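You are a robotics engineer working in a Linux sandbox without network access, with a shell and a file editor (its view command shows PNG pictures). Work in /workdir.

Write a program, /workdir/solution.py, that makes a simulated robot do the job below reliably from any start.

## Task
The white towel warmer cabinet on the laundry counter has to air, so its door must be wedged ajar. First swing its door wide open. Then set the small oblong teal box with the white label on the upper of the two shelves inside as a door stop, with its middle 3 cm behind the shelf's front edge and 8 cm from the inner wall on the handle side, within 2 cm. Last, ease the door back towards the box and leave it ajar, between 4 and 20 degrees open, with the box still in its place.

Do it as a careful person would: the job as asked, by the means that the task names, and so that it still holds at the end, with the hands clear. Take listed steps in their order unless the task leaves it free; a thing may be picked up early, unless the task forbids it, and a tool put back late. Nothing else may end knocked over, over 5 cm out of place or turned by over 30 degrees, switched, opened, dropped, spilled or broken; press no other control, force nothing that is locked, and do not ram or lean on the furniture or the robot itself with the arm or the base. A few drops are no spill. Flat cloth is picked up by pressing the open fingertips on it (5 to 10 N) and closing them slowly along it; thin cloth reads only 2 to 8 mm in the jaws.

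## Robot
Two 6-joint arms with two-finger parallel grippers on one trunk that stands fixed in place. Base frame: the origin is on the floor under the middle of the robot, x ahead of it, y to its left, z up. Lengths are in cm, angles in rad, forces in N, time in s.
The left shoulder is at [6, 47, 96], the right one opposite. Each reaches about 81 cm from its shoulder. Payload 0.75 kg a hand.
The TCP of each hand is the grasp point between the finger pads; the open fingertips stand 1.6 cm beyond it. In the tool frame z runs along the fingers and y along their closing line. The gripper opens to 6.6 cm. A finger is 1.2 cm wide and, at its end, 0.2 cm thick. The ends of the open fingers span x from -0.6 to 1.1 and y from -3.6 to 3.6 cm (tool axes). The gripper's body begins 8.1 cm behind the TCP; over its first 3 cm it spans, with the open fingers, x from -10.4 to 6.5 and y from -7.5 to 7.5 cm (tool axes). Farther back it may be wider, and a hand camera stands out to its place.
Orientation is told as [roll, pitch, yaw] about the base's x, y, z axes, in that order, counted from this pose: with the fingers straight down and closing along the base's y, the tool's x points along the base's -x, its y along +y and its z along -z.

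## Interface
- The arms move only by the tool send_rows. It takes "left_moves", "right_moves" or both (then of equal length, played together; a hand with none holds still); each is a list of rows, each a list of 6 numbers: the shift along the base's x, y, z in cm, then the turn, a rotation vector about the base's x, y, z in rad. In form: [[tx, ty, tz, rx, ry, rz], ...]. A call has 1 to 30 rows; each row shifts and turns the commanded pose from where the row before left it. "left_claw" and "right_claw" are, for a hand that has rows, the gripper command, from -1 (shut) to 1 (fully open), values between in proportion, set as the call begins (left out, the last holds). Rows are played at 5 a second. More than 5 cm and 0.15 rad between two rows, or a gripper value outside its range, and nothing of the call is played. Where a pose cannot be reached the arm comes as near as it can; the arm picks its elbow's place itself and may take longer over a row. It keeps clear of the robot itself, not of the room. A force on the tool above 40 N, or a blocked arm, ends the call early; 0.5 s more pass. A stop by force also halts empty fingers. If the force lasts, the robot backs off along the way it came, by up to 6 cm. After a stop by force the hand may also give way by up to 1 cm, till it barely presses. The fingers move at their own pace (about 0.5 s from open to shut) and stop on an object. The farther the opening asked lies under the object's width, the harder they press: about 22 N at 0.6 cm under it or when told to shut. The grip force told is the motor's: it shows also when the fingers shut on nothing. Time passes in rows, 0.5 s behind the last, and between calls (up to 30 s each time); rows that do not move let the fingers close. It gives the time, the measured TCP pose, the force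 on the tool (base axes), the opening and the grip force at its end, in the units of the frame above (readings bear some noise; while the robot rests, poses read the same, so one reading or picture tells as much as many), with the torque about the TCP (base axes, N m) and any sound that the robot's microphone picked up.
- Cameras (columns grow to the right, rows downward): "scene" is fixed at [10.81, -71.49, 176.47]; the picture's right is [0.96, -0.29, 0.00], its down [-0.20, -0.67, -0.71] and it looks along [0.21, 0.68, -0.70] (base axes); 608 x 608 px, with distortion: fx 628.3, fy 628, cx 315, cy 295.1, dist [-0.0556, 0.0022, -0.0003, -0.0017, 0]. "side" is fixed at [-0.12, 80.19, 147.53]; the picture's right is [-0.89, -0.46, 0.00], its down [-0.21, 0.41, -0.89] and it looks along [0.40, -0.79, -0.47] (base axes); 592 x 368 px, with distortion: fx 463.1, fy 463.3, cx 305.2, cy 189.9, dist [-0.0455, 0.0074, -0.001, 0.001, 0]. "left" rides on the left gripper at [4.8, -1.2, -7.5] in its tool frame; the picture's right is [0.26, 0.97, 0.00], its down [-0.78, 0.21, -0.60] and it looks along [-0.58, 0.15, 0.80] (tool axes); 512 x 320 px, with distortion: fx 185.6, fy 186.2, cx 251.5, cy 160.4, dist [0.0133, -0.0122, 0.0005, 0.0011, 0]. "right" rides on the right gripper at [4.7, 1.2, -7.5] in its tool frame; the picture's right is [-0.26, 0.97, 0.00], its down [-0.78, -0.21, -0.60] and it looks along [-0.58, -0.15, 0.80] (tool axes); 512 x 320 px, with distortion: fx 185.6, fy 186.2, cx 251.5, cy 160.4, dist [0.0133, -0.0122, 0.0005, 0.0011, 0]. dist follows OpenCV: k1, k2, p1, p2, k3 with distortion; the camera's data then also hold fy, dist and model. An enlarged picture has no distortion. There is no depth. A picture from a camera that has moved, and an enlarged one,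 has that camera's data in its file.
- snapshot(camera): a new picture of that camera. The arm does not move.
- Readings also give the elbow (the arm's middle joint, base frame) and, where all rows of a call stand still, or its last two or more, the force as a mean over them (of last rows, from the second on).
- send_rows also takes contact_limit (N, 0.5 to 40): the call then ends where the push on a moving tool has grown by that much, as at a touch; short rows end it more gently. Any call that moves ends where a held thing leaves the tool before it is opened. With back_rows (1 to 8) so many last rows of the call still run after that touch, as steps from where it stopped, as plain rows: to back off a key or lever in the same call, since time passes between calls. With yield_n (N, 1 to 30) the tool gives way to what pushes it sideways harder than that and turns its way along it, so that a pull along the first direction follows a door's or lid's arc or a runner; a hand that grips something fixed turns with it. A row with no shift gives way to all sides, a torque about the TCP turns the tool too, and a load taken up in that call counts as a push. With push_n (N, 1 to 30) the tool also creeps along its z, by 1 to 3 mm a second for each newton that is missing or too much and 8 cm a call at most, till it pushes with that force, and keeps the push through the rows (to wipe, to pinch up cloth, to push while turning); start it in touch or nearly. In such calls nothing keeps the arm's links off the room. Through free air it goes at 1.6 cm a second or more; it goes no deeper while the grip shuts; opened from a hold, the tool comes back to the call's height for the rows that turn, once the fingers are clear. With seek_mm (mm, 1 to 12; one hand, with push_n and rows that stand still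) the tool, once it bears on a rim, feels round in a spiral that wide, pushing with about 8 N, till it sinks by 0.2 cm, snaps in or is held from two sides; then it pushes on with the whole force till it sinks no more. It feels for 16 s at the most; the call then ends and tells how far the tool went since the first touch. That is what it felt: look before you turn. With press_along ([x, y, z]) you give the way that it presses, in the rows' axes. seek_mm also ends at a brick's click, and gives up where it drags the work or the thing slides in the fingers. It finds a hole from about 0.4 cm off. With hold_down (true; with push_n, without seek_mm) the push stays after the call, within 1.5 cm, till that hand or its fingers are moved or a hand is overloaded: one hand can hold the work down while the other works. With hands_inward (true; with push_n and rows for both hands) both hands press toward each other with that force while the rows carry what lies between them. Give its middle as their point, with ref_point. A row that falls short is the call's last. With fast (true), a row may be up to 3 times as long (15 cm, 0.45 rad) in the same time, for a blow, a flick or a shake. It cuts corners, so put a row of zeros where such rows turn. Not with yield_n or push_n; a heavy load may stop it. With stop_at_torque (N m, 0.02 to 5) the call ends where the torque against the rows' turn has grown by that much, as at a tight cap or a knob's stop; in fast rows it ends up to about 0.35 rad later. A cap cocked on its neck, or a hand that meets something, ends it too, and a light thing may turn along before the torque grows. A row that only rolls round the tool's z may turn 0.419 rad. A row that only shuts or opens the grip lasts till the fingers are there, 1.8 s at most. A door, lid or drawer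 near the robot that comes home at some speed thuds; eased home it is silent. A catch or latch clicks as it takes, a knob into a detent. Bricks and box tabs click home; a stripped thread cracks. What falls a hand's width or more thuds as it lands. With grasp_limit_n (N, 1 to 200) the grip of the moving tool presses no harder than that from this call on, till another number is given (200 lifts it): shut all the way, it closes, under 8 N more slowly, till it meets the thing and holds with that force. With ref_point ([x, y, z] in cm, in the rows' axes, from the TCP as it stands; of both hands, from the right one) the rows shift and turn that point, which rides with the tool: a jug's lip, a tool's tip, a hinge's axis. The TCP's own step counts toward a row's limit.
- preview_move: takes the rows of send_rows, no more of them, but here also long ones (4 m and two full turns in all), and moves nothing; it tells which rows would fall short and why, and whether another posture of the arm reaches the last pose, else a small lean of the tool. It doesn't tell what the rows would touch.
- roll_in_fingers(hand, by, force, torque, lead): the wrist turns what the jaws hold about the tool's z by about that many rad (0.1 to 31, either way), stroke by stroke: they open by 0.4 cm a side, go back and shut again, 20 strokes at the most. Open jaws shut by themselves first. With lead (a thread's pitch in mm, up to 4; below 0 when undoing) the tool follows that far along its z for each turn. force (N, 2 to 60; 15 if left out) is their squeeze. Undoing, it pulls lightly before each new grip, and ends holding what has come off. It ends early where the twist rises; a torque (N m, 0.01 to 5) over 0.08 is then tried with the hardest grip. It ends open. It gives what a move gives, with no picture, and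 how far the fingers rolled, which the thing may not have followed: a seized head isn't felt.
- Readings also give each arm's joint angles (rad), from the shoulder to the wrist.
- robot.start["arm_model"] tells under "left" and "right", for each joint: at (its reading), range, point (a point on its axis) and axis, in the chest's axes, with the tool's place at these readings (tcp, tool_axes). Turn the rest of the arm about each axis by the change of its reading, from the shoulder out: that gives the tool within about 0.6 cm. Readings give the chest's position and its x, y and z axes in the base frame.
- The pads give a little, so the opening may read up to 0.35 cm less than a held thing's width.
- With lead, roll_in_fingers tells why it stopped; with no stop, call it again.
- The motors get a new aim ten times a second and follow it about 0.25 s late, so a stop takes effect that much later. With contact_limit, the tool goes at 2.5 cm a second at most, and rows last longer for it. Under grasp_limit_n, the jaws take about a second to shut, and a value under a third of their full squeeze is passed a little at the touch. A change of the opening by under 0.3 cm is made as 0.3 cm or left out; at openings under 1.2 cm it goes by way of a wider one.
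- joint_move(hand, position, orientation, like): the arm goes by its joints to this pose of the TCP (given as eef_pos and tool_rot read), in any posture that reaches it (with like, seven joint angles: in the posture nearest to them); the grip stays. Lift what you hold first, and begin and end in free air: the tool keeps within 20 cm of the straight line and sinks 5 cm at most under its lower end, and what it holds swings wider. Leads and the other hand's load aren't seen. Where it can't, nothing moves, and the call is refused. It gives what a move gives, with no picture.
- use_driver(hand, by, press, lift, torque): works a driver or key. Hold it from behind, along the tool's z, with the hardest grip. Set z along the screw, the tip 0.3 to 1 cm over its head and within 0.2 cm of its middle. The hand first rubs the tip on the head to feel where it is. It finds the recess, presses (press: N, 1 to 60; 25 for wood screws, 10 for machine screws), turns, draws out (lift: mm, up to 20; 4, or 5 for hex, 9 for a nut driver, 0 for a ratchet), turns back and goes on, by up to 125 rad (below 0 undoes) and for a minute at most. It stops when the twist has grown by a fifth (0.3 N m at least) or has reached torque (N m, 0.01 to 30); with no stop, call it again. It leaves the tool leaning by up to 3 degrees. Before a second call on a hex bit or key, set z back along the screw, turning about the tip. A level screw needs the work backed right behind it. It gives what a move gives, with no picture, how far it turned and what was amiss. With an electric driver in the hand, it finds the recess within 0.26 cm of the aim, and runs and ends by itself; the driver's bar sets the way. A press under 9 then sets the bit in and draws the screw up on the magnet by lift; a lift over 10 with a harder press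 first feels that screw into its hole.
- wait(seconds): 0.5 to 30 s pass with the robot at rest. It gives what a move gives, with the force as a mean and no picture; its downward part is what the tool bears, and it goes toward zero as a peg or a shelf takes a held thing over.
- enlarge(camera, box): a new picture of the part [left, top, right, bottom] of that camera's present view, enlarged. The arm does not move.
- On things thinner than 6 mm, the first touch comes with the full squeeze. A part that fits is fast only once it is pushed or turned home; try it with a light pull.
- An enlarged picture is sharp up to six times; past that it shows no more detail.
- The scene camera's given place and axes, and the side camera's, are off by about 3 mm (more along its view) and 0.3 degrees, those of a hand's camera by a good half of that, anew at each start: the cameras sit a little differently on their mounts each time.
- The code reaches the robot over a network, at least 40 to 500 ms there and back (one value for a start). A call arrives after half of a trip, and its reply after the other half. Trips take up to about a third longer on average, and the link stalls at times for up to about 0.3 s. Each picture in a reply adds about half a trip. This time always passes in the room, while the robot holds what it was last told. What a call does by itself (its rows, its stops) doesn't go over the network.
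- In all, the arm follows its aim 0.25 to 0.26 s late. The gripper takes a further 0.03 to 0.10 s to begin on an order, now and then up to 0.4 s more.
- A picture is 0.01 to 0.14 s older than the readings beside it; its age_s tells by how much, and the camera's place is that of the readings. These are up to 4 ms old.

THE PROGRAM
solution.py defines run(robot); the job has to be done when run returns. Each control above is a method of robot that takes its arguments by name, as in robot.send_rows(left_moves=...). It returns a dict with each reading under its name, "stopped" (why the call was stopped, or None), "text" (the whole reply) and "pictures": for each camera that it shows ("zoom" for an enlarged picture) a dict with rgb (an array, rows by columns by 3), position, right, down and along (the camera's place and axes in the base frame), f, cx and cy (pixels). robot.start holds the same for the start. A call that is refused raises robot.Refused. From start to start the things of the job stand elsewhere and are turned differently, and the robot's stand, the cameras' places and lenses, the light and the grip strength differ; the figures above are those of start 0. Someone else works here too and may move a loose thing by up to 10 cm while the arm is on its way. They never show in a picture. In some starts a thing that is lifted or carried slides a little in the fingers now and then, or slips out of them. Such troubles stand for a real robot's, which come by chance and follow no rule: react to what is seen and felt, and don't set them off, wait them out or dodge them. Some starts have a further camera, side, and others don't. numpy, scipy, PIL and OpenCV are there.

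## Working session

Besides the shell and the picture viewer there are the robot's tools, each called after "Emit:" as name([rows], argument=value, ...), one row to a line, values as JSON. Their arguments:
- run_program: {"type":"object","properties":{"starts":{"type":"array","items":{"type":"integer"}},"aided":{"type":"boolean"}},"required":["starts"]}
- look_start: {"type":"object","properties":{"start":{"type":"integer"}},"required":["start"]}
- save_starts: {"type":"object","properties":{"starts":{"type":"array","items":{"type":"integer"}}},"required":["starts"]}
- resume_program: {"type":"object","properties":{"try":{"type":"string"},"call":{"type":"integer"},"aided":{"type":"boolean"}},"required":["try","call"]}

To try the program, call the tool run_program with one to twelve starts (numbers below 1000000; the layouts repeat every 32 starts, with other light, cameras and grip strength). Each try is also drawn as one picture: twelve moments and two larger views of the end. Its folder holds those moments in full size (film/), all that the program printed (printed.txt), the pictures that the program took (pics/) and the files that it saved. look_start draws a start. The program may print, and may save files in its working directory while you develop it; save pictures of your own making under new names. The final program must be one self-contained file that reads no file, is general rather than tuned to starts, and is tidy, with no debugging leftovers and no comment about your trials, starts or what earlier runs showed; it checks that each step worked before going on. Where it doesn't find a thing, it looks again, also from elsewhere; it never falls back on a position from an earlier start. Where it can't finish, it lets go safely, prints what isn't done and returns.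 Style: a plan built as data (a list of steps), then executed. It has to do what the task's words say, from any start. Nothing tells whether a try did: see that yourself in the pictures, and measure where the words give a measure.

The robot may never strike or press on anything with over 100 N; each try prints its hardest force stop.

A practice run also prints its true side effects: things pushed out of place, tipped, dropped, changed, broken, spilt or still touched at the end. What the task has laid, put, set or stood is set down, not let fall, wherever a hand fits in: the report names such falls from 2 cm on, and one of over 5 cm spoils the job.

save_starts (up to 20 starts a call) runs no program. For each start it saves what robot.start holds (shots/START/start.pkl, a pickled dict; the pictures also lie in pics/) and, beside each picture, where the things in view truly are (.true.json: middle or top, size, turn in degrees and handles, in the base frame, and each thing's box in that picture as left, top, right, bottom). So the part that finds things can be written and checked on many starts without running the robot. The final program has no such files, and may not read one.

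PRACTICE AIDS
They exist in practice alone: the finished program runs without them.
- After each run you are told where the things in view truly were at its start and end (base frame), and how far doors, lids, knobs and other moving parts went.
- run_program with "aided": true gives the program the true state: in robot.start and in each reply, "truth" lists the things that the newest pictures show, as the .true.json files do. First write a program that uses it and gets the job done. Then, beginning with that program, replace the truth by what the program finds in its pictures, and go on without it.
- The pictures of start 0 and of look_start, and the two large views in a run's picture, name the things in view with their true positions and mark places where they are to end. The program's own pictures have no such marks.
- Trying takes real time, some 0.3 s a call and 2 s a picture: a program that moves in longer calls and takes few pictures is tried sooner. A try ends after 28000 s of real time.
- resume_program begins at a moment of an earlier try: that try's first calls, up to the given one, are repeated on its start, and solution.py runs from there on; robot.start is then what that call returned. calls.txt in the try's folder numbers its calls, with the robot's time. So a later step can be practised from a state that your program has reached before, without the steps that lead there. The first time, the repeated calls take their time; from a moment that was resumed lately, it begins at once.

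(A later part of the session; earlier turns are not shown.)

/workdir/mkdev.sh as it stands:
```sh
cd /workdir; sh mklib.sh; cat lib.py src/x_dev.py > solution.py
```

```bash
cd /workdir && cat src/e_see.py src/f_rig.py
```

```text
# ---------------------------------------------------------------- seeing

EDGE_BINS, SCALES = 8, (1.2, 1.7, 2.5, 4, 6, 9, 14)
EDGE, PLAIN, BUSY, RED, DARK, TEAL, WHITE = 0, 8, 9, 10, 11, 12, 13

# Corners (x, y from the pad, z) of two convex pieces that cover a finger in its own camera.
FINGER_HULLS = ([(x, y, 1.7) for x in (-0.6, 1.1) for y in (-0.05, 0.3)] + [
    (x, y, -4.3) for x, y in ((-2.6, -0.05), (2.2, -0.05), (2.2, 2.6), (-2.6, 2.6))],
    [(x, y, z) for x in (-2.6, 2.6) for y in (-0.05, 4.2) for z in (-3.4, -6.0)])


def blur(image, sigma):
    return cv2.GaussianBlur(image, (0, 0), sigma)


def ramp(values, low, high):
    return np.clip((values - low) / (high - low), 0, 1)


class View:
    """A picture with maps of its cues; what the robot hides in it counts for nothing."""

    def __init__(self, picture):
        self.picture = picture
        self.frame = pose(picture["position"], np.transpose([picture[k] for k in ("right", "down", "along")]))
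        self.size = np.array(picture["rgb"].shape[1::-1])
        self.hidden = np.zeros(picture["rgb"].shape[:2], np.uint8)
        self.rgb = blur(picture["rgb"].astype(np.float32), 0.9)
        self.cues, self.blurred = None, {}

    def pixels(self, points):
        """Pixels of points in the camera's axes, and which of them lie in the picture."""
        p = self.picture
        depth = np.maximum(points[..., 2], 0.1)
        x, y = points[..., 0] / depth, points[..., 1] / depth
        k1, k2, p1, p2, k3 = p.get("dist", np.zeros(5))
        r2 = np.minimum(x * x + y * y, 3.0)
        gain = 1 + r2 * (k1 + r2 * (k2 + r2 * k3))
        u = (x * gain + 2 * p1 * x * y + p2 * (r2 + 2 * x * x)) * p["f"] + p["cx"]
        v = (y * gain + 2 * p2 * x * y + p1 * (r2 + 2 * y * y)) * p.get("fy", p["f"]) + p["cy"]
        inside = (points[..., 2] > 0.5) & (u > 1) & (v > 1) & (u < self.size[0] - 2) & (v < self.size[1] - 2)
        return np.stack([u, v], -1), inside

    def project(self, points):
        return self.pixels(apply(inv(self.frame), points))

    def in_sight(self, points):
        """Which points lie in the picture and not behind the robot."""
        uv, inside = self.project(points)
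        u, v = np.where(inside[:, None], uv, 0).astype(int).T
        return inside & (self.hidden[v, u] == 0)

    def hide_balls(self, middles, radii):
        seen = apply(inv(self.frame), middles)
        for (u, v), depth, radius in zip(self.pixels(seen)[0], seen[:, 2], radii):
            if depth > radius + 2 and max(abs(u), abs(v)) < 3000:
                cv2.circle(self.hidden, (int(u), int(v)), int((radius + 0.7) * self.picture["f"] / depth), 1, -1)

    def hide_fingers(self, tool, opening):
        for side, corners in itertools.product((-1, 1), FINGER_HULLS):
            points = (np.array(corners) + (0, opening / 2, 0)) * (1, side, 1)
            outline = self.project(apply(tool, points))[0].clip(-5000, 5000).astype(np.int32)
            cv2.fillConvexPoly(self.hidden, cv2.convexHull(outline), 1)
        near = cv2.dilate(self.hidden, np.ones((25, 25), np.uint8))
        black = (self.rgb.max(2) < 0.4 * np.percentile(self.rgb.max(2), 90)) & (self.teal() < 0.3)
        self.hidden = cv2.dilate(near & black.astype(np.uint8), np.ones((7, 7), np.uint8))

    def teal(self):
        red, green, blue = np.moveaxis(self.rgb, 2, 0)
        return ramp((np.minimum(green, 1.15 * blue) - red) / (green + 25), -0.02, 0.14)

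    def find_cues(self):
        logs = np.log(self.rgb + 70)
        colour = np.dstack([logs.mean(2), 2 * (logs[..., 0] - logs[..., 1]), 1.7 * (logs[..., 1] - logs[..., 2])])
        gx, gy = (cv2.Sobel(blur(colour, 0.6), cv2.CV_32F, *d) / 8 for d in ((1, 0), (0, 1)))
        along, across = (gx * gx - gy * gy).sum(2), 2 * (gx * gy).sum(2)
        strength, normal = np.sqrt(np.hypot(along, across)), np.arctan2(across, along) / 2
        rows, columns = np.indices(strength.shape, np.float32)
        crest = np.all([strength >= cv2.remap(strength, columns + s * np.cos(normal), rows + s * np.sin(normal),
                                              cv2.INTER_LINEAR) for s in (-1, 1)], 0)
        grain = 1.6 * np.percentile(strength, 30)
        edge = crest * (0.7 * ramp(strength, grain, grain + 0.009) + 0.3 * ramp(strength, grain, 0.05))
        cues = [edge * ramp(np.cos(2 * normal - 2 * np.pi * b / EDGE_BINS), 0.4, 0.92) for b in range(EDGE_BINS)]
        red, green, blue = np.moveaxis(self.rgb, 2, 0)
        bright = self.rgb.mean(2) / np.percentile(self.rgb.mean(2), 90)
        detail = np.abs(logs.mean(2) - cv2.medianBlur(logs.mean(2), 5)) + 1.5 * strength
        bluish = blur(np.log((blue + 8) / np.sqrt((red + 8) * (green + 8))), 1.0)
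        white = ramp(bluish - np.percentile(bluish[bright > 0.6], 30), 0.03, 0.1) * ramp(bright, 0.35, 0.6)
        cues += [ramp(bright, 0.35, 0.6) - 1 - ramp(blur(edge, 1.5), 0, 0.2), ramp(blur(detail, 1.0), 0.015, 0.07),
                 ramp(red / (np.maximum(green, blue) + 10), 1.5, 2.0) * ramp(blue / (green + 5), 0.55, 0.75),
                 1 - ramp(bright, 0.4, 0.75), self.teal(), white * (1 - self.teal())]
        usual = [0] * EDGE_BINS + [-0.4, 0.2, 0.1, 0.5, 0.4, 0.45]
        return [((cue - u) * (self.hidden == 0)).astype(np.float32) for cue, u in zip(cues, usual)]

    def maps(self, scale):
        """All cues blurred to a scale in pixels, one under the other."""
        if self.cues is None:
            self.cues = self.find_cues()
        scale = min(SCALES, key=lambda s: abs(np.log(s / scale)))
        if scale not in self.blurred:
            lines = [np.minimum(blur(c, scale) * scale * 2.5, 1) for c in self.cues[:EDGE_BINS]]
            lines = [m - 0.8 * cv2.blur(m, (int(6 * scale) + 15,) * 2) for m in lines]
            self.blurred[scale] = np.vstack(lines + [blur(c, 0.8 * scale) for c in self.cues[EDGE_BINS:]])
        return self.blurred[scale]

    def tint(self, points):
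        """How teal or red the picture is round each of the points."""
        uv, inside = self.project(points)
        u, v = np.where(inside[:, None], uv, 0).astype(int).T
        maps = self.maps(6)
        return inside * np.maximum(maps[v + TEAL * self.size[1], u] + 0.3, maps[v + RED * self.size[1], u]).clip(0)

    def evidence(self, frames, marks, middle, scale):
        """How well the marks fit at each of the frames, which all lie near the frame middle."""
        if not len(marks):
            return np.zeros(len(frames))
        points, ways, cues, weights = marks[:, :3], marks[:, 3:6], marks[:, 6], marks[:, 7]
        places = self.project(apply(middle, points))[0]
        way = self.project(apply(middle, points + ways))[0] - places
        bins = np.round(np.arctan2(way[:, 0], -way[:, 1]) / np.pi * EDGE_BINS) % EDGE_BINS
        edges = cues == EDGE
        weights = weights.copy()
        weights[edges] /= crowding(places[edges], way[edges], max(scale, 1))
        uv, inside = self.pixels(apply((inv(self.frame) @ frames).astype(np.float32), points).astype(np.float32))
        uv[..., 1] += np.where(edges, bins, cues) * self.size[1]
        uv[~inside] = -10
        return cv2.remap(self.maps(scale), uv.astype(np.float32), None, cv2.INTER_LINEAR) @ weights


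def crowding(places, ways, scale):
    """For each edge mark, how many such marks lie on the same stretch of a line in the picture."""
    places, ways = (np.ascontiguousarray(a, np.float32).view(np.complex64) for a in (places, ways))
    lengths = np.abs(ways) + 1e-6
    apart = (places.T - places) * np.conj(ways) / lengths
    near = (1 - np.abs(apart.real) / np.maximum(lengths, 2)).clip(0) * (1 - np.abs(apart.imag) / (2.5 * scale)).clip(0)
    return near.sum(1)


def dots(points, cue, weight, way=(0, 0, 0)):
    """Marks: rows of a point, the step to the next on an edge, the cue expected there and a weight."""
    points = np.reshape(points, (-1, 3))
    count = len(points)
    return np.column_stack([points, np.broadcast_to(way, points.shape), np.full(count, cue), np.full(count, weight)])


def stroke(a, b, cue=EDGE, weight=1.0, pitch=1.5):
    a, b = np.array(a, float), np.array(b, float)
    count = max(int(np.linalg.norm(b - a) / pitch), 1)
    return dots(a + np.outer((np.arange(count) + 0.5) / count, b - a), cue, weight, (b - a) / count)


def patch(low, high, eye, weights, pitch=4.0):
    """Marks over a flat rectangle for each cue in weights; a slanting view counts for less."""
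    points = options(*(np.linspace(a, b, int((b - a) / pitch) + 1 + (b > a)) for a, b in zip(low, high))).T
    sight = points - eye
    slant = np.abs(sight[:, np.argmin(np.subtract(high, low))]) / np.linalg.norm(sight, axis=1)
    return np.vstack([dots(points, cue, weight * slant) for cue, weight in weights.items()])


def outline(corners, rounding, eye, crease=0.3, pitch=1.5):
    """Edge marks of a block with rounded edges as it is seen from the eye."""
    inner = np.array(corners, float) + [[rounding], [-rounding]]
    marks = [np.zeros((0, 8))]
    for axis, sides in itertools.product(range(3), itertools.product((0, 1), repeat=2)):
        others = [a for a in range(3) if a != axis]
        ends, outward = inner.copy(), np.zeros((2, 3))
        ends[:, others] = inner[sides, others]
        outward[(0, 1), others] = 2 * np.array(sides) - 1
        facing = outward @ (eye - ends[0]) > rounding
        if facing.all() and crease:
            marks.append(stroke(*(ends + 0.7 * rounding * outward.sum(0)), weight=crease, pitch=pitch))
        elif facing.any() and not facing.all():
            rim = np.cross(eye - ends[0], np.eye(3)[axis])
            rim *= np.sign(rim @ outward[~facing][0]) / np.linalg.norm(rim)
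            marks.append(stroke(*(ends + rounding * rim), pitch=pitch))
    return np.vstack(marks)


def unshaded(marks, eye, blocks, shrink=0.35):
    """The marks that none of the blocks hides from the eye; all in the marks' frame."""
    keep = np.ones(len(marks), bool)
    for frame, corners in blocks:
        start, end = apply(inv(frame), eye), apply(inv(frame), marks[:, :3])
        limits = np.array(corners, float) + [[shrink], [-shrink]]
        shares = (limits[:, None] - start) / (end - start + 1e-9)
        keep &= np.maximum(shares.min(0).max(1), 0) >= np.minimum(shares.max(0).min(1), 1)
    return marks[keep]


def cabinet_blocks(angle):
    return [(np.eye(4), c) for c in (BODY, PLINTH, WALLS[0])] + [(door_frame(np.eye(4), angle), DOOR)]


def body_marks(eye, angle):
    """What the cabinet's body shows to an eye in its frame."""
    front = BODY[0][0]
    marks = [outline(BODY, 0.8, eye), outline(PLINTH, 0.4, eye) * ([1] * 7 + [0.7]),
             patch((1.2, -36.2, 83.7), (1.2, -35.4, 85.1), eye, {RED: 3.0}, 0.7),
             patch((5, BODY[0][1], 89), (28, BODY[0][1], 113), eye, {PLAIN: 0.7, WHITE: 1.2}),
             patch((5, -40, BODY[1][2]), (28, -2, BODY[1][2]), eye, {WHITE: 0.6}),
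             patch((-16, -54, COUNTER_Z), (24, 0, COUNTER_Z), eye, {WHITE: -0.6}, 5),
             patch((front, -35, 92), (front, -7, 109), eye, {DARK: 1.2})]
    for (y0, z0), (y1, z1) in (MOUTH, RIM):
        marks += [stroke((front, y0 + 1, z), (front, y1 - 1, z)) for z in (z0, z1)]
        marks += [stroke((front, y, z0 + 1), (front, y, z1 - 1)) for y in (y0, y1)]
    marks += [stroke((SHELF_FRONT, -38, z), (SHELF_FRONT, -3.6, z), weight=0.7) for z in (SHELF_Z, SHELF_Z - 1.2)]
    marks = np.vstack(marks)
    blocks = cabinet_blocks(angle)
    inner = (marks[:, 0] == SHELF_FRONT) & (eye[0] < 0)
    return np.vstack([unshaded(marks[~inner], eye, blocks), unshaded(marks[inner], eye, blocks[1:])])


def door_marks(eye, angle):
    """What the door shows, in the door's frame, to an eye in the cabinet's frame."""
    back = inv(door_frame(np.eye(4), angle))
    eye = apply(back, eye)
    sweep = np.linspace(0, np.pi, 21)
    bow = np.stack([HANDLE[0] * np.sin(sweep) ** 0.55, 0 * sweep + HANDLE[1], HANDLE[2] + 5 * np.cos(sweep)], 1)
    rosettes = [(-0.2, HANDLE[1] + 0.7 * np.cos(a), HANDLE[2] + z + 0.7 * np.sin(a))
                for z in (-5, 5) for a in np.arange(6) * np.pi / 3]
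    marks = [outline(DOOR, 0.8, eye), dots(np.nan_to_num(bow), BUSY, 1.3), dots(rosettes, BUSY, 1.0),
             stroke((0, -17.5, 111.1), (0, -11, 111.1), BUSY, 1.0, 1.0),
             patch((0, -33, 89), (0, -2, 108), eye, {PLAIN: 1.0, WHITE: 1.2}),
             patch((DOOR[1][0], -40, 89), (DOOR[1][0], -2, 113), eye, {PLAIN: 0.7, WHITE: 0.9})]
    marks += [stroke((0, HANDLE[1] + y, 92), (0, HANDLE[1] + y, 110), PLAIN, 0.4) for y in (-2.2, 2.6)]
    return unshaded(np.vstack(marks), eye, [(back @ frame, corners) for frame, corners in cabinet_blocks(angle)])


def climb(judge, start, spread, scales, rng, count=300):
    """The parameters near start with the most evidence, sought from coarse scales to fine ones.

    judge(parameters, middle, scale) gives the evidence; spread is how far each may be off.
    """
    start, spread = np.array(start, float), np.array(spread, float)
    middle, cloud = start, np.diag(spread ** 2) * 1.5
    for scale in scales:
        for _ in range(4):
            tries = np.vstack([middle, rng.multivariate_normal(middle, cloud, count)])
            cost = (((tries - start) / np.maximum(spread, 1e-9)) ** 2).sum(1)
            merit = judge(tries, middle, scale) - 0.7 * cost
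            best = tries[np.argsort(-merit)[:count // 10]]
            cloud = 0.25 * cloud + 0.9 * (best - middle).T @ (best - middle) / len(best)
            middle = best.mean(0)
    return middle, float(judge(middle[None], middle, scales[-1])[0])


def cabinet_evidence(view, frames, angles, middle, angle, scale):
    eye = apply(inv(middle), view.frame[:3, 3])
    return (view.evidence(frames, body_marks(eye, angle), middle, scale)
            + view.evidence(door_frame(frames, angles), door_marks(eye, angle), door_frame(middle, angle), scale))


def on_floor(parameters):
    """Frames from rows of x, y, z and yaw."""
    return pose(parameters[..., :3], rot(2, parameters[..., 3]))


def cabinet_judge(views):
    return lambda tries, middle, scale: sum(
        cabinet_evidence(view, on_floor(tries), 0.0, on_floor(middle), 0.0, scale) for view in views)


def search_cabinet(views, rng):
    """The shut cabinet's x, y, z and yaw, the evidence for them and its lead over any other place."""
    judge, found = cabinet_judge(views), []
    cell = options(np.arange(-9, 10, 1.5), np.arange(-9, 10, 1.5), [0], np.array([-4, 0, 4]) * DEG).T
    for middle in options((52, 71), np.arange(-30, 70, 19), [0], np.arange(-24, 25, 12) * DEG).T:
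        merit = judge(middle + cell, middle, 4)
        found.append((merit.max(), middle + cell[merit.argmax()]))
    fits = [climb(judge, seed, (2, 2, 0, 3 * DEG), (2.5, 1.7), rng, 120)
            for _, seed in sorted(found, key=lambda f: -f[0])[:5]]
    best, merit = max(fits, key=lambda fit: fit[1])
    rival = max([m for p, m in fits if np.linalg.norm(p[:2] - best[:2]) > 5], default=0.0)
    return best, merit, merit - rival


def fit_tool(view, tool, cabinet, angle, doubt, rng):
    """The tool's true pose as the cabinet in its camera shows it, and the evidence for that."""
    def judge(tries, middle, scale):
        return cabinet_evidence(view, tool @ inv(moved(tool, tries)) @ cabinet, tries[:, 6],
                                tool @ inv(moved(tool, middle)) @ cabinet, middle[6], scale)

    spread = [doubt] * 3 + [3 * DEG * doubt] * 3 + [0.7 * DEG * (angle > DEG)]
    best, merit = max((climb(judge, np.r_[np.zeros(6), angle], spread, scales, rng)
                       for scales in ((9, 6, 4, 2.5, 1.7), (6, 4, 2.5, 1.7), (4, 2.5, 1.7))), key=lambda fit: fit[1])
    return moved(tool, best), merit


def fit_door(views, cabinet, expected):
    """The door's angle, and by how much its evidence stands out; the expected angle has a head start."""
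    def evidence(angles):
        return np.array([sum(cabinet_evidence(view, cabinet[None], a, cabinet, a, 1.7)[0] for view in views)
                         - min(((a - expected) / (3 * DEG)) ** 2, 14) for a in angles])

    angles = np.arange(0, 106, 1.5) * DEG
    merit = evidence(angles)
    near = (angles[merit.argmax()] + np.arange(-1, 1.1, 0.5) * DEG).clip(0)
    fine = evidence(near)
    angle = near[fine.argmax()]
    return angle, fine.max() - merit[np.abs(angles - angle) > 8 * DEG].max()


def box_marks(eye):
    """What the box shows to an eye in its frame, whichever of its sides is up."""
    half = BOX_SIZE / 2
    edges = outline((0.04 - half, half - 0.04), 0.15, eye, 0.6, 0.45)
    rim = edges[edges[:, 7] == 1]
    outward = np.cross(rim[:, 3:6], rim[:, :3] - eye)
    outward *= (np.sign((outward * rim[:, :3]).sum(1)) / np.linalg.norm(outward, axis=1))[:, None]
    marks = [edges, dots(rim[:, :3] + 0.6 * outward, TEAL, -0.6)]
    for axis in np.flatnonzero(np.abs(eye) > half):
        low, high = 0.5 - half, half - 0.5
        low[axis] = high[axis] = np.sign(eye[axis]) * half[axis]
        if axis:
            marks.append(patch(low, high, eye, {TEAL: 1.0}, 0.9))
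        else:
            corners = [(low[0], y, z) for y, z in ((-2.3, -2.3), (2.3, -2.3), (2.3, 2.3), (-2.3, 2.3))]
            marks += [stroke(corners[k - 1], corners[k], RED, 0.8, 0.45) for k in range(4)]
    return np.vstack(marks)


def box_evidence(views, frames, middle, scale, blocks):
    """The evidence for the box at each of the frames; blocks are what may hide it."""
    back, total = inv(middle), 0
    for view in views:
        eye = apply(back, view.frame[:3, 3])
        marks = unshaded(box_marks(eye), eye, [(back @ frame, corners) for frame, corners in blocks])
        total = total + view.evidence(frames, marks, middle, scale * view.picture["f"] / np.linalg.norm(eye))
    return total


def fit_box(views, box, spread, blocks, rng, scales=(0.8, 0.5, 0.3, 0.15, 0.08), count=300):
    """The box's pose near the given one, and the evidence for it."""
    def judge(tries, middle, scale):
        return box_evidence(views, moved(box, tries), moved(box, middle), scale, blocks)

    best, merit = climb(judge, np.zeros(6), spread, scales, rng, count)
    return moved(box, best), merit


def search_box(views, cabinet, blocks, rng):
    """The best of the poses in which the box may rest on the counter or inside the cabinet."""
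    floors = [((-25, 14), (-86, 3), COUNTER_Z), ((4, 16), (-38, -3), SHELF_Z), ((4, 16), (-38, -3), MOUTH[0][1])]
    places = apply(cabinet, np.vstack([options(np.arange(*us), np.arange(*vs), [z]).T for us, vs, z in floors]))
    tint = sum(view.tint(places + (0, 0, 3)) for view in views)
    rests = [pose((0, 0, BOX_SIZE[2] / 2), rot(2, yaw)) for yaw in np.arange(0, 180, 20) * DEG]
    rests += [pose((0, 0, BOX_SIZE[0] / 2), aim(yaw, 0)) for yaw in np.arange(0, 90, 30) * DEG]
    cell = options(*[np.arange(-3.5, 4, 0.7)] * 2, [0], [0], [0], [0]).T
    found = []
    while tint.max() > 0.05 and len(found) < 8 * len(rests):
        seed = places[tint.argmax()]
        tint[np.linalg.norm(places - seed, axis=1) < 5] = 0
        for rest in shifted(np.array(rests), seed):
            merit = box_evidence(views, moved(rest, cell), rest, 0.5, blocks)
            found.append((merit.max(), moved(rest, cell[merit.argmax()])))
    fits = [fit_box(views, box, (1, 1, 0.3, DEG, DEG, 10 * DEG), blocks, rng, (0.4, 0.2, 0.1), 120)
            for _, box in sorted(found, key=lambda f: -f[0])[:6]]
    return max(fits, key=lambda fit: fit[1], default=(None, 0.0))


# ---------------------------------------------------------------- moving the arms

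class Rig:
    """The robot's controls in terms of true tool poses, with the newest readings."""

    def __init__(self, robot):
        self.robot, self.reading = robot, robot.start
        self.arms = {hand: Arm(hand, robot.start) for hand in HANDS}
        self.trims = {camera: np.eye(4) for camera in robot.start["pictures"] if camera not in HANDS}
        self.rng = np.random.default_rng(0)
        self.stopped = False

    def joints(self, hand):
        return self.arms[hand].joints(self.reading)

    def tool(self, hand):
        return self.arms[hand].links(self.joints(hand))[2]

    def opening(self, hand):
        return self.reading[hand + "_grip_width"]

    def view(self, camera):
        """A new picture, with its camera put where it has been found to be."""
        self.reading = self.robot.snapshot(camera=camera)
        view = View(self.reading["pictures"][camera])
        if camera in HANDS:
            roll, pitch, yaw = self.reading[camera + "_tool_rot"]
            read = pose(self.reading[camera + "_eef_pos"], rot(2, yaw) @ rot(1, pitch) @ rot(0, roll) @ rot(1, np.pi))
            view.frame = self.tool(camera) @ inv(read) @ view.frame
            view.hide_fingers(self.tool(camera), self.opening(camera))
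        else:
            view.frame = self.trims[camera] @ view.frame
        for hand in set(HANDS) - {camera}:
            middles, radii = self.arms[hand].balls(self.joints(hand), self.opening(hand))
            view.hide_balls(middles[0], radii)
        return view

    def fixed_views(self):
        return [self.view(camera) for camera in self.trims]

    def send(self, hand, rows, **settings):
        """Plays the rows; tells whether they ran without a stop."""
        for first in range(0, len(rows), 30):
            self.reading = self.robot.send_rows(**{hand + "_moves": rows[first:first + 30].tolist()}, **settings)
            self.stopped = bool(self.reading["stopped"])
            if self.stopped:
                break
        return not self.stopped

    def grip(self, hand, opening, force=200):
        """Opens or shuts the fingers; gives the opening that they reach."""
        if abs(self.opening(hand) - opening) > 0.15:
            self.send(hand, np.zeros((6, 6)), grasp_limit_n=force, **{hand + "_claw": 2 * opening / JAW_OPEN - 1})
        return self.opening(hand)

    def follow(self, hand, tools, step):
        """Moves through the poses by step cm a row; tells whether the hand got to the last."""
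        arm = self.arms[hand]
        way = np.vstack([line(a, b, 5)[1:] for a, b in zip([self.tool(hand), *tools], tools)])
        postures = np.vstack([self.joints(hand), arm.solve(way)[0]])
        reads = arm.links(postures - arm.offsets)[2]
        moves = change(reads[:-1], reads[1:])
        costs = np.max([np.linalg.norm(moves[:, :3], axis=1) / step, np.linalg.norm(moves[:, 3:], axis=1) / (0.04 * step),
                        np.abs(wrap(np.diff(postures, axis=0))).max(1) / 0.16], 0) + 1e-6
        along = np.r_[0, np.cumsum(costs)]
        marks = np.linspace(0, along[-1], int(along[-1]) + 2)
        parts = np.minimum(np.searchsorted(along, marks, "right"), len(costs)) - 1
        aims = np.array([moved(reads[i], moves[i] * (at - along[i]) / costs[i]) for i, at in zip(parts, marks)])
        return self.send(hand, change(aims[:-1], aims[1:])) and self.miss(hand, tools[-1]) < 3.0

    def miss(self, hand, target):
        """How far the hand is from a pose, with a turn of 10 degrees counted as about 2 cm."""
        gap = change(self.tool(hand), target)
        return max(np.linalg.norm(gap[:3]), 12 * np.linalg.norm(gap[3:]))

    def settle(self, hand, target, within=0.3, rounds=4):
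        """Takes out what the soft joints have left between the hand and the pose."""
        for _ in range(rounds):
            if self.miss(hand, target) < within or not self.follow(hand, [target], 1.0):
                break
        return self.miss(hand, target) < 1.2

    def travel(self, hand, target, blocks, step=2.5):
        """Moves through free air, round the blocks and the other arm; tells whether the hand got there."""
        arm, other = self.arms[hand], OTHER[hand]
        blocks = blocks + self.arms[other].blocks(self.joints(other))
        for _ in range(3):
            ends = np.array([self.joints(hand), arm.solve(target)[0]])
            opening = self.opening(hand)
            end_gaps, end_room = arm.gaps(ends, opening, blocks), np.minimum(arm.room(ends), 0)

            def slack(q):
                far = np.linalg.norm(q[:, None] - ends, axis=-1)
                needed = np.minimum((end_gaps - 0.4 + 5 * np.maximum(far - 0.1, 0)[..., None]).min(1), 4.0)
                room = np.minimum((end_room - 0.02 + 0.3 * far).min(1), 0)
                return np.minimum((arm.gaps(q, opening, blocks) - needed).min(1), arm.room(q) - room)

            way = line(self.tool(hand), target, 40)
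            postures = arm.solve(way)[0]
            jumps = np.abs(np.diff(np.vstack([ends[0], postures]), axis=0)).max()
            if jumps > 0.25 or slack(postures).min() < 0:
                route = find_route(*ends, slack, self.rng)
                if route is None:
                    return False
                way = arm.links(np.vstack([np.linspace(a, b, int(np.abs(b - a).max() / 0.03) + 2)[1:]
                                           for a, b in zip(route, route[1:])]))[2]
            if self.follow(hand, way, step):
                return True
            if self.stopped:
                break
        return False
```

```bash
cd /workdir && cat src/g_job.py src/x_dev.py
```

```text
# ---------------------------------------------------------------- the steps

BOX_GRIP_N = 16
SEEN, SURE = 35, 70


class Job:
    """What is known of the things, and the steps. Each step tells whether it was seen to work."""

    def __init__(self, robot):
        self.rig = Rig(robot)
        self.arms, self.rng = self.rig.arms, self.rig.rng
        self.cabinet, self.angle, self.door_lead = None, 0.0, 0.0
        self.box, self.hand, self.grasp = None, None, None
        self.tolerance = 1.0

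    def blocks(self, counter=CLUTTER):
        return room_blocks(self.cabinet, (BODY, counter)) + door_blocks(self.cabinet, self.angle)

    def screens(self):
        """What may hide the box from a camera."""
        return room_blocks(self.cabinet, (*CASING, SILL)) + door_blocks(self.cabinet, self.angle)[:1]

    def look(self, hand):
        """A view from the hand. The cabinet in it tells where the hand truly is."""
        arm, q, view = self.arms[hand], self.rig.joints(hand), self.rig.view(hand)
        tool = self.rig.tool(hand)
        seen, merit = fit_tool(view, tool, self.cabinet, self.angle, 0.55 if arm.sightings else 1.1, self.rng)
        if merit > 50:
            arm.calibrate(self.rig.joints(hand), seen, min(merit / 100, 1.2))
            view.frame = self.rig.tool(hand) @ inv(tool) @ view.frame
        return view

    def look_at_door(self, expected):
        views = self.rig.fixed_views()
        self.angle, self.door_lead = fit_door(views, self.cabinet, expected)
        return views

    def rest(self, hand, keep_off=(), wanted=8.0):
        """Folds the arm away from the blocks in keep_off."""
        arm, other = self.arms[hand], OTHER[hand]
        blocks = self.blocks() + list(keep_off) + self.arms[other].blocks(self.rig.joints(other))
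        return self.rig.travel(hand, plan_rest(arm, self.rig.joints(hand), blocks, wanted), self.blocks())

    def make_way(self, hand, tools, goal=None):
        """Gets the other arm clear of these poses of the hand, and of the door's sweep to a goal."""
        arm, other = self.arms[hand], OTHER[hand]
        busy = [block for q in arm.solve(np.array(tools))[0] for block in arm.blocks(q)]
        if goal is not None:
            busy += [block for a in np.linspace(self.angle, goal, 14) for block in door_blocks(self.cabinet, a)]
        return self.arms[other].gaps(self.rig.joints(other), JAW_OPEN, busy).min() > 5 or self.rest(other, busy)

    def find_cabinet(self):
        """Finds the cabinet and trims the fixed cameras to it; else draws the hands in for a new look."""
        views = self.rig.fixed_views()
        place, merit, lead = search_cabinet(views, self.rng)
        if merit < SURE or lead < 25:
            place, merit, lead = search_cabinet(views + [self.rig.view(hand) for hand in HANDS], self.rng)
        if merit < SURE or lead < 25:
            for hand, arm in self.arms.items():
                self.rig.follow(hand, [arm.links(self.rig.joints(hand) + (0, -0.15, 0.1, 0, 0, 0))[2]], 1.5)
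            return False
        self.cabinet = on_floor(place)
        for camera, view in zip(self.rig.trims, views):
            own = climb(cabinet_judge([view]), place, (0.7, 0.7, 0.5, 0.7 * DEG), (1.7, 1.2), self.rng)[0]
            self.rig.trims[camera] = self.cabinet @ inv(on_floor(own))
        return True

    def take_handle(self, hand, target):
        """Comes up to the handle, looking on the way, and grips it."""
        rig = self.rig
        rig.grip(hand, JAW_OPEN)
        stations = np.array([backed(target, d) for d in (18, 12, 7)])
        stations = stations[rate(self.arms[hand], stations, JAW_OPEN, self.blocks())[0] > 0]
        if not len(stations) or not rig.travel(hand, stations[0], self.blocks()):
            return False
        for station in [*stations[1:], backed(target, 3.5)]:
            self.look(hand)
            if not rig.follow(hand, [station], 1.5):
                return False
        return (rig.follow(hand, [target], 1.0) and rig.settle(hand, target)
                and 0.4 < rig.grip(hand, 0.0) < 1.8)

    def pull_door(self, limit):
        """Pulls the door by its handle towards an angle, as far as one grasp allows."""
        rig, start = self.rig, self.angle
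        angles = np.linspace(start, limit, int((limit - start) / (5 * DEG)) + 2)
        plans = plan_pull(self.arms, self.cabinet, angles, room_blocks(self.cabinet, (BODY, CLUTTER)))
        reach = max(range(1, len(angles)), key=lambda k: min(plans[k][0], GOOD - 0.2) + 0.4 * angles[k])
        margin, hand, grasp = plans[reach]
        way = door_frame(self.cabinet, angles[:reach + 1]) @ grasp
        if margin < SAFE or not self.make_way(hand, [backed(way[0], 15), *way[::3]], angles[reach]):
            return
        expected = start
        if self.take_handle(hand, way[0]):
            grasp = inv(door_frame(self.cabinet, start)) @ rig.tool(hand)
            handle = inv(grasp) @ np.r_[HANDLE, 1]
            for end, step in ((min(start + 8 * DEG, angles[reach]), 0.5), (angles[reach], 1.2)):
                grasp = inv(door_frame(self.cabinet, expected)) @ rig.tool(hand)
                went = rig.follow(hand, door_frame(self.cabinet, np.linspace(expected, end, 9)[1:]) @ grasp, step)
                x, y = (inv(self.cabinet) @ rig.tool(hand) @ handle)[:2]
                expected = wrap(np.arctan2(HANDLE[1], HANDLE[0]) - np.arctan2(y, x))
                if not went or rig.opening(hand) < 0.4:
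                    break
        rig.grip(hand, JAW_OPEN)
        if box_distance(rig.tool(hand)[:3, 3], *door_blocks(self.cabinet, expected)[1]) < 4:
            rig.follow(hand, [backed(rig.tool(hand), 7)], 1.2)
        self.look_at_door(expected)

    def push_door(self, goal):
        """Pushes the door with the shut fingers towards an angle, as far as one hand reaches."""
        rig, start, opening_it = self.rig, self.angle, goal > self.angle
        margin, hand, style, end = plan_push(self.arms, self.cabinet, start, goal,
                                             room_blocks(self.cabinet, (BODY, CLUTTER)))
        onward = 1 if opening_it else -1

        def way(*angles):
            return [push_poses(self.arms[hand], self.cabinet, a, style[None], opening_it)[0] for a in angles]

        waiting, felt = start - onward * LEAD_IN, end - onward * 3 * DEG
        if margin < SAFE / 2 or not self.make_way(hand, way(*np.linspace(waiting, end, 6)), end):
            return
        rig.grip(hand, 0.0)
        if not rig.travel(hand, *way(waiting), self.blocks()):
            self.look_at_door(start)
            return
        went = rig.follow(hand, way(*np.linspace(waiting, felt, 20)[1:]), 0.9)
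        sweep = np.linspace(waiting, end + onward * LEAD_IN, 120)
        felt = sweep[np.argmin([rig.miss(hand, tool) for tool in way(*sweep)])]
        self.look_at_door(max(felt, start) if opening_it else min(felt, start))
        rest = np.clip(onward * (end - self.angle), 0, 8 * DEG) * onward
        if went and end == goal and rig.follow(hand, way(*np.linspace(felt, felt + rest, 4)[1:]), 0.6):
            felt, self.angle = felt + rest, self.angle + rest
        rig.follow(hand, way(*np.linspace(felt, felt - onward * LEAD_IN, 4)[1:]), 1.2)
        self.look_at_door(self.angle)

    def unlatch(self):
        if self.angle < 30 * DEG:
            self.pull_door(60 * DEG)
        return self.angle > 22 * DEG

    def swing_wide(self):
        if self.angle < WIDE - 3.5 * DEG:
            self.push_door(WIDE)
        return self.angle >= WIDE - 3.5 * DEG

    def look_from(self, place, dip):
        """A hand's view from about a place in the cabinet's frame, or None if no hand gets there."""
        margin, hand, tool = plan_look(self.arms, self.cabinet, place, dip, self.blocks())
        self.rig.grip(hand, JAW_OPEN)
        if margin > 0 and self.make_way(hand, [tool]) and self.rig.travel(hand, tool, self.blocks()):
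            return self.look(hand)
        return None

    def look_at_shelf(self):
        return self.look_from(BOX_GOAL + (-23, 0, 6), 38 * DEG)

    def find_box(self):
        """Looks with the fixed cameras, then with a hand from one place after another."""
        surveys = [((-24, y, 104), 68 * DEG) for y in (-42, -22, -62)] + [((-18, -28, 108), 45 * DEG)]
        for survey in [None] + surveys:
            views = [self.look_from(*survey)] if survey else []
            if None not in views:
                views += self.look_at_door(self.angle)
                self.box, merit = search_box(views, self.cabinet, self.screens(), self.rng)
                if merit > SURE:
                    return True
        return False

    def track_box(self, hand):
        """Looks whether the box still is where it was, and places it better."""
        box, merit = fit_box([self.look(hand)], self.box, (1, 1, 0.5, 2 * DEG, 2 * DEG, 4 * DEG),
                             self.screens(), self.rng)
        if merit > SEEN:
            self.box = box
        return merit > SEEN

    def come_round_box(self, hand, grasp):
        """Brings the open fingers round the box, looking before each move."""
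        rig = self.rig
        entry = next(d for d in np.arange(3, 9, 0.25)
                     if box_distance(apply(grasp, (0.25, 0, 1.6 - d)), np.eye(4), BOX) > 1.5)
        for distance in (entry + 3, entry, entry, entry, entry):
            if not self.track_box(hand):
                return False
            off = change(grasp, inv(self.box) @ backed(rig.tool(hand), -entry))
            if abs(off[1]) < 0.22 and np.abs(off[:3]).max() < 0.7 and np.abs(off[3:]).max() < 3 * DEG:
                break
            if not rig.follow(hand, [backed(self.box @ grasp, distance)], 1.0):
                return False
        if not (rig.follow(hand, [backed(self.box @ grasp, entry / 2)], 0.6)
                and rig.follow(hand, [self.box @ grasp], 0.6) and self.track_box(hand)):
            return False
        off = change(grasp, inv(self.box) @ rig.tool(hand))
        return abs(off[1]) < 0.8 and np.abs(off[:3]).max() < 1.5

    def check_grasp(self):
        """Feels and looks whether the hand still has the box, and how it lies between the fingers."""
        rig, hand = self.rig, self.hand
        view = rig.view(hand)
        if abs(rig.opening(hand) - BOX_SIZE[1]) > 0.9:
            self.arms[hand].load, self.hand = [], None
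            return False
        view.frame = inv(rig.tool(hand)) @ view.frame
        held, merit = max((fit_box([view], inv(self.grasp), (far, 0.1, far, DEG, 7 * DEG * far, DEG), [], self.rng)
                           for far in (0.5, 1.0, 2.0)), key=lambda fit: fit[1])
        if merit > 15:
            self.grasp = inv(held)
        self.arms[hand].load = [(*p, 3.6) for p in apply(inv(self.grasp), [(x, 0, 0) for x in (-3, 0, 3)])]
        return True

    def pick_box(self):
        rig = self.rig
        margin, hand, self.box, grasp = plan_pick(self.arms, self.cabinet, self.angle, self.box)
        stations = np.array([backed(self.box @ grasp, d) for d in (14, 11, 9)])
        blocks = self.blocks(COUNTER) + [(self.box, BOX)]
        if margin < SAFE / 2 or not self.make_way(hand, [stations[0], self.box @ grasp]):
            return False
        rig.grip(hand, JAW_OPEN)
        station = stations[np.argmax(np.minimum(rate(self.arms[hand], stations, JAW_OPEN, blocks)[0], 2))]
        if not rig.travel(hand, station, blocks):
            return False
        if not (self.come_round_box(hand, grasp) and abs(rig.grip(hand, 0.0, BOX_GRIP_N) - BOX_SIZE[1]) < 0.6):
            rig.grip(hand, JAW_OPEN)
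            rig.follow(hand, [station], 1.2)
            return False
        self.hand, self.grasp = hand, inv(self.box) @ rig.tool(hand)
        self.check_grasp()
        tool = rig.tool(hand)
        rig.follow(hand, [shifted(tool, shift) for shift in way_out(self.cabinet, self.box)], 1.0)
        return self.hand is not None and self.check_grasp()

    def set_down(self, on_shelf):
        """Sets the held box down at the goal or on the counter, lets go and draws the hand back."""
        rig, hand = self.rig, self.hand

        def plan():
            margins, boxes = plan_set_down(self.arms[hand], self.cabinet, self.angle, self.grasp[None], on_shelf)
            return boxes[0] if margins[0] > SAFE / 2 else None

        box = plan()
        if box is None:
            return False
        *near, far = way_out(self.cabinet, box)
        if not (self.make_way(hand, [box @ self.grasp, shifted(box, far) @ self.grasp])
                and rig.travel(hand, shifted(box, far) @ self.grasp, self.blocks(COUNTER), 2.0)):
            self.check_grasp()
            return False
        box = plan() if self.check_grasp() else None
        if box is None or not rig.settle(hand, shifted(box, far) @ self.grasp, 0.6):
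            return False
        for shift in near + [(0, 0, 0.9)]:
            went = rig.follow(hand, [shifted(box, shift) @ self.grasp], 1.0)
            if not self.check_grasp():
                return False
            if not (went and rig.settle(hand, shifted(box, shift) @ self.grasp, 0.4, 2)):
                rig.follow(hand, [shifted(box, far) @ self.grasp], 1.0)
                return False
        rig.settle(hand, shifted(box, (0, 0, -0.3)) @ self.grasp, 0.45, 2)
        self.box = rig.tool(hand) @ inv(self.grasp)
        self.let_go()
        return True

    def let_go(self):
        self.rig.grip(self.hand, JAW_OPEN)
        self.rig.follow(self.hand, [backed(self.rig.tool(self.hand), 9)], 0.8)
        self.arms[self.hand].load, self.hand = [], None

    def place_box(self):
        """Sets the box on the shelf; if this grasp won't do for that, lays it down for a new one."""
        if self.set_down(True):
            return True
        if self.hand:
            self.put_away()
        return False

    def put_away(self):
        """Frees the hand of the box without letting it fall."""
        if not self.set_down(False) and self.hand:
            self.rig.send(self.hand, np.tile([0, 0, -0.5, 0, 0, 0], (60, 1)), contact_limit=20)
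            self.let_go()

    def check_box(self):
        view = self.look_at_shelf()
        if view is None:
            return False
        self.box, merit = fit_box([view], self.box, (1, 1, 0.5, 2 * DEG, 2 * DEG, 6 * DEG), self.screens(), self.rng)
        seen = inv(self.cabinet) @ self.box
        off, allowed, self.tolerance = seen[:3, 3] - BOX_GOAL, self.tolerance, 1.6
        return merit > SEEN and np.linalg.norm(off[:2]) < allowed and abs(off[2]) < 1.2 and abs(seen[0, 0]) > 0.85

    def is_ajar(self):
        return abs(self.angle - AJAR) < 5 * DEG

    def ease_door(self):
        self.look_at_door(self.angle)
        for _ in range(2):
            if not self.is_ajar():
                self.push_door(AJAR) if self.angle > AJAR else self.pull_door(AJAR)
        return self.is_ajar()

    def clear_hands(self):
        """Takes the hands away from the cabinet and looks at the door once more."""
        for hand, arm in self.arms.items():
            things = [(self.cabinet, BODY)] + door_blocks(self.cabinet, self.angle)
            if arm.gaps(self.rig.joints(hand), JAW_OPEN, things).min() < 10 and not self.rest(hand, wanted=14):
                return False
            self.rig.grip(hand, JAW_OPEN)
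        self.look_at_door(self.angle)
        return self.is_ajar()

    def give_up(self):
        if self.hand:
            self.put_away()
        if self.cabinet is not None:
            self.clear_hands()


# ---------------------------------------------------------------- the plan

Step = namedtuple("Step", "name act tries back")  # A step that fails sends the plan back by so many steps.

PLAN = [
    Step("find the cabinet", Job.find_cabinet, 3, 0),
    Step("pull the door open by its handle", Job.unlatch, 4, 0),
    Step("swing the door wide open", Job.swing_wide, 5, 1),
    Step("look at the shelf", Job.look_at_shelf, 2, 0),
    Step("find the box", Job.find_box, 2, 0),
    Step("pick up the box", Job.pick_box, 8, 1),
    Step("set the box on the upper shelf", Job.place_box, 6, 2),
    Step("check the box's place", Job.check_box, 4, 3),
    Step("ease the door back until it is ajar", Job.ease_door, 3, 0),
    Step("clear the hands", Job.clear_hands, 3, 1),
]


def run(robot):
    job, index, failures = Job(robot), 0, [0] * len(PLAN)
    while index < len(PLAN):
        step = PLAN[index]
        try:
            worked = bool(step.act(job))
        except robot.Refused as refusal:
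            print("refused:", refusal)
            worked = False
        print("done:" if worked else "did not work:", step.name)
        failures[index] += not worked
        if failures[index] == step.tries:
            job.give_up()
            print("NOT DONE:", "; ".join(step.name for step in PLAN[index:]))
            return
        index += 1 if worked else -step.back


import pickle,time
np.set_printoptions(suppress=True,linewidth=220)
class Spy:
    def __init__(s,r): s.r=r; s.start=r.start; s.Refused=r.Refused; s.truth={t['name']:t for t in r.start.get('truth',[])};s.n=0;s.log=[];s.last=r.start
    def __getattr__(s,n):
        def f(**k):
            o=getattr(s.r,n)(**k);s.n+=1
            for t in o.get('truth',[]): s.truth[t['name']]=t
            if n=='send_rows':
                h='left' if 'left_moves' in k else 'right'
                ex=[l for l in o['text'].split('\n') if not l.startswith(('left','right','chest','time','stops so far'))]
                print('   #%d t%.0f'%(s.n,o['time_s']),h[0],len(k[h+'_moves']),np.round(o[h+'_eef_pos'],1),'F',np.round(o[h+'_wrist_force']).astype(int),'w',o[h+'_grip_width'],o[h+'_gripper_force'],np.round(np.delete(o[h+'_joint angles'],2),1),ex or '')
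            if n=='snapshot':
                s.log.append(dict(n=s.n,cam=k['camera'],reading={a:b for a,b in o.items() if a not in('pictures','text','truth')},pic=dict(o['pictures'][k['camera']],rgb=cv2.imencode('.png',o['pictures'][k['camera']]['rgb'])[1]),truth=dict(s.truth),fits=[]))
            return o
        return f
def _wrap(name,after):
    f=globals()[name]
    def g(*a,**k):
        r=f(*a,**k);after(r,*a,**k);return r
    globals()[name]=g
_run=run
def run(robot):
    spy=Spy(robot);J=[];depth=[0]
    init=Job.__init__
    def init2(s,r): init(s,r);J.append(s)
    Job.__init__=init2
    def tbox():
        b=spy.truth.get('slide box');return b and (b['centre'],b['yaw'],b['tilt'])
    def a_tool(r,view,tool,cab,angle,*a):
        c=change(tool,r[0]);print('  look #%d'%spy.n,c[:3].round(2),(c[3:]/DEG).round(1),'merit %.0f'%r[1])
        spy.log[-1]['fits'].append(('cab',r[0]@inv(tool)@view.frame,cab,angle,r[1]))
    def a_box(r,views,*a,**k):
        if len(a)>4: return
        print('  box #%d'%spy.n,r[0][:3,3].round(2),'yaw %.1f pitch %.1f'%(yaw_of(r[0])/DEG,-np.arcsin(r[0][2,0])/DEG),'merit %.0f'%r[1],tbox())
        spy.log[-1]['fits'].append(('box',views[0].frame,r[0],0,r[1]))
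    def a_sbox(r,views,*a):
        print('  search box #%d'%spy.n,r[0] is not None and (r[0][:3,3].round(2),round(yaw_of(r[0])/DEG),round(np.arcsin(r[0][2,0])/DEG)),'merit %.0f'%r[1],tbox())
        if r[0] is not None:
            for e,v in zip(spy.log[-len(views):],views): e['fits'].append(('box',v.frame,r[0],0,r[1]))
    def a_door(r,views,cab,ex):
        print('  door #%d %.1f lead %.0f expected %.1f true'%(spy.n,r[0]/DEG,r[1],ex/DEG),spy.truth.get('towel warmer door',{}).get('now'))
        for e,v in zip(spy.log[-len(views):],views): e['fits'].append(('cab',v.frame,cab,r[0],r[1]))
    _wrap('fit_tool',a_tool);_wrap('fit_box',a_box);_wrap('search_box',a_sbox);_wrap('fit_door',a_door)
    _wrap('search_cabinet',lambda r,*a:print('  cabinet',r[0][:2].round(2),round(r[0][3]/DEG,2),'merit %.0f lead %.0f'%r[1:],spy.truth.get('towel warmer door',{}).get('pivot')))
    _wrap('plan_push',lambda r,*a:print('  plan push %.1f'%r[0],r[1],r[2][:3],(r[2][3:]/DEG).round(),'%.0f'%(r[3]/DEG)))
    _wrap('plan_pick',lambda r,*a:print('  plan pick %.1f'%r[0],r[1],r[3][:3,3],'dip %.0f'%(np.arctan2(-r[3][2,2],r[3][0,2])/DEG)))
    try: _run(spy)
    finally:
        pickle.dump(spy.log,open('log.pkl','wb'))
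        print('END',{h:((a.offsets/DEG).round(1),(a.shoulder-a.mount).round(1)) for h,a in J[0].arms.items()},'cpu %.0f'%time.process_time())
```

```bash
cd /workdir && sh mkdev.sh && python -c "import solution" && wc -l solution.py && cat pr.sh vis.py mont.py
```

```text
1369 solution.py
sed -e "s/\['stops so far[^']*'\]//" -e 's/  */ /g' "$1/printed.txt" | grep -v "^{" | cut -c1-${2:-200}
from lib import *
import dev,pickle
from mont import mont
COL={0:(0,255,0),8:(255,128,0),9:(0,255,255),10:(255,0,255),11:(255,255,255),12:(255,0,0),13:(0,0,255)}
class FakeRobot:
    def __init__(s,start): s.start=start
def mkview(pic,reading,cam,arm_model=None):
    st=dict(reading);st['pictures']={}
    if 'arm_model' not in st: st['arm_model']=S0['arm_model']
    g=Rig(FakeRobot(st));v=View(pic)
    if cam in HANDS: v.hide_fingers(g.tool(cam),g.opening(cam))
    for h in HANDS:
        if h!=cam:
            m,r=g.arms[h].balls(g.joints(h),g.opening(h));v.hide_balls(m[0],r)
    return v,g
S0=dev.load(0)[0]
def draw(v,items,sc=1,hid=True):
    im=v.picture['rgb'][:,:,::-1].copy()
    if hid: im[v.hidden>0,2]+=((255-im[v.hidden>0,2])*.3).astype(np.uint8)
    im=cv2.resize(im,None,fx=sc,fy=sc,interpolation=cv2.INTER_CUBIC)
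    for fr,mk in items:
        uv,ok=v.project(apply(fr,mk[:,:3]))
        for p,c in zip(uv[ok],mk[ok,6]): cv2.circle(im,tuple((((p+.5)*sc-.5)*16).astype(int)),16,COL[int(c)],-1,cv2.LINE_AA,4)
    return im
def cabitems(v,cab,a):
    eye=apply(inv(cab),v.frame[:3,3]);return [(cab,body_marks(eye,a)),(door_frame(cab,a),door_marks(eye,a))]
def boxitems(v,b): return [(b,box_marks(apply(inv(b),v.frame[:3,3])))]
def boxerr(b,t):
    return np.r_[b[:3,3]-t['centre'],wrap(2*(yaw_of(b)-(t['yaw']+90)*DEG))/2/DEG,np.arcsin(b[2,0])/DEG]
import cv2,numpy as np,sys
def mont(files,out,cols=4,w=480,labels=None):
    ims=[]
    for k,f in enumerate(files):
        im=cv2.imread(f) if isinstance(f,str) else f
        s=w/im.shape[1]; im=cv2.resize(im,None,fx=s,fy=s,interpolation=cv2.INTER_AREA if s<1 else cv2.INTER_CUBIC)
        lab=labels[k] if labels else (f if isinstance(f,str) else str(k))
        cv2.putText(im,str(lab)[-40:],(3,14),0,0.45,(0,255,255),1)
        ims.append(im)
    rows=[]
    for r in range(0,len(ims),cols):
        rr=ims[r:r+cols];H=max(i.shape[0] for i in rr)
        row=np.zeros((H,w*cols,3),np.uint8)
        for k,i in enumerate(rr): row[:i.shape[0],k*w:k*w+i.shape[1]]=i[:,:w]
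        rows.append(row)
    cv2.imwrite(out,np.vstack(rows))
if __name__=='__main__':
    mont(sys.argv[4:],sys.argv[1],int(sys.argv[2]),int(sys.argv[3]))
```

Emit:
run_program(starts=[0], aided=true)

```text
start 0: the program crashed; ended at 0 s after 1 calls; force stops 0; side effects: none; picture: runs/006_start0/film.png
truly, at the start (base frame, cm): towel warmer door middle [61.3, 23.9, 100.9], turned to 0.0 degrees (shut 0.0, open 110.0); slide box middle [44.0, -0.8, 83.7], turned -90.0 degrees
truly, at the end (base frame, cm): towel warmer door middle [61.3, 23.9, 100.9], turned to 0.0 degrees (shut 0.0, open 110.0); slide box middle [44.0, -0.8, 83.7], turned -90.0 degrees
truly, parts that move: towel warmer door turns from 0 (shut) to 110 (open) degrees: 0 at the start, 0 to 0 on the way, 0 at the end
END {'left': (array([0., 0., 0., 0., 0., 0.]), array([0., 0., 0.])), 'right': (array([0., 0., 0., 0., 0., 0.]), array([0., 0., 0.]))} cpu 0
Traceback (most recent call last):
  File "solution.py", line 1366, in run
    try: _run(spy)
         ~~~~^^^^^
  File "solution.py", line 1306, in run
    worked = bool(step.act(job))
                  ~~~~~~~~^^^^^
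  File "solution.py", line 1019, in find_cabinet
    views = self.rig.fixed_views()
  File "solution.py", line 890, in fixed_views
    return [self.view(camera) for camera in self.trims]
            ~~~~~~~~~^^^^^^^^
  File "solution.py", line 885, in view
    middles, radii = self.arms[hand].balls(self.joints(hand), self.opening(hand))
                                           ~~~~~~~~~~~^^^^^^
  File "solution.py", line 865, in joints
    return self.arms[hand].joints(self.reading)
           ~~~~~~~~~~~~~~~~~~~~~~^^^^^^^^^^^^^^
  File "solution.py", line 161, in joints
    return np.delete(reading[self.hand + "_joint angles"], 2) * self.senses + self.offsets
                     ~~~~~~~^^^^^^^^^^^^^^^^^^^^^^^^^^^^^
KeyError: 'right_joint angles'
```

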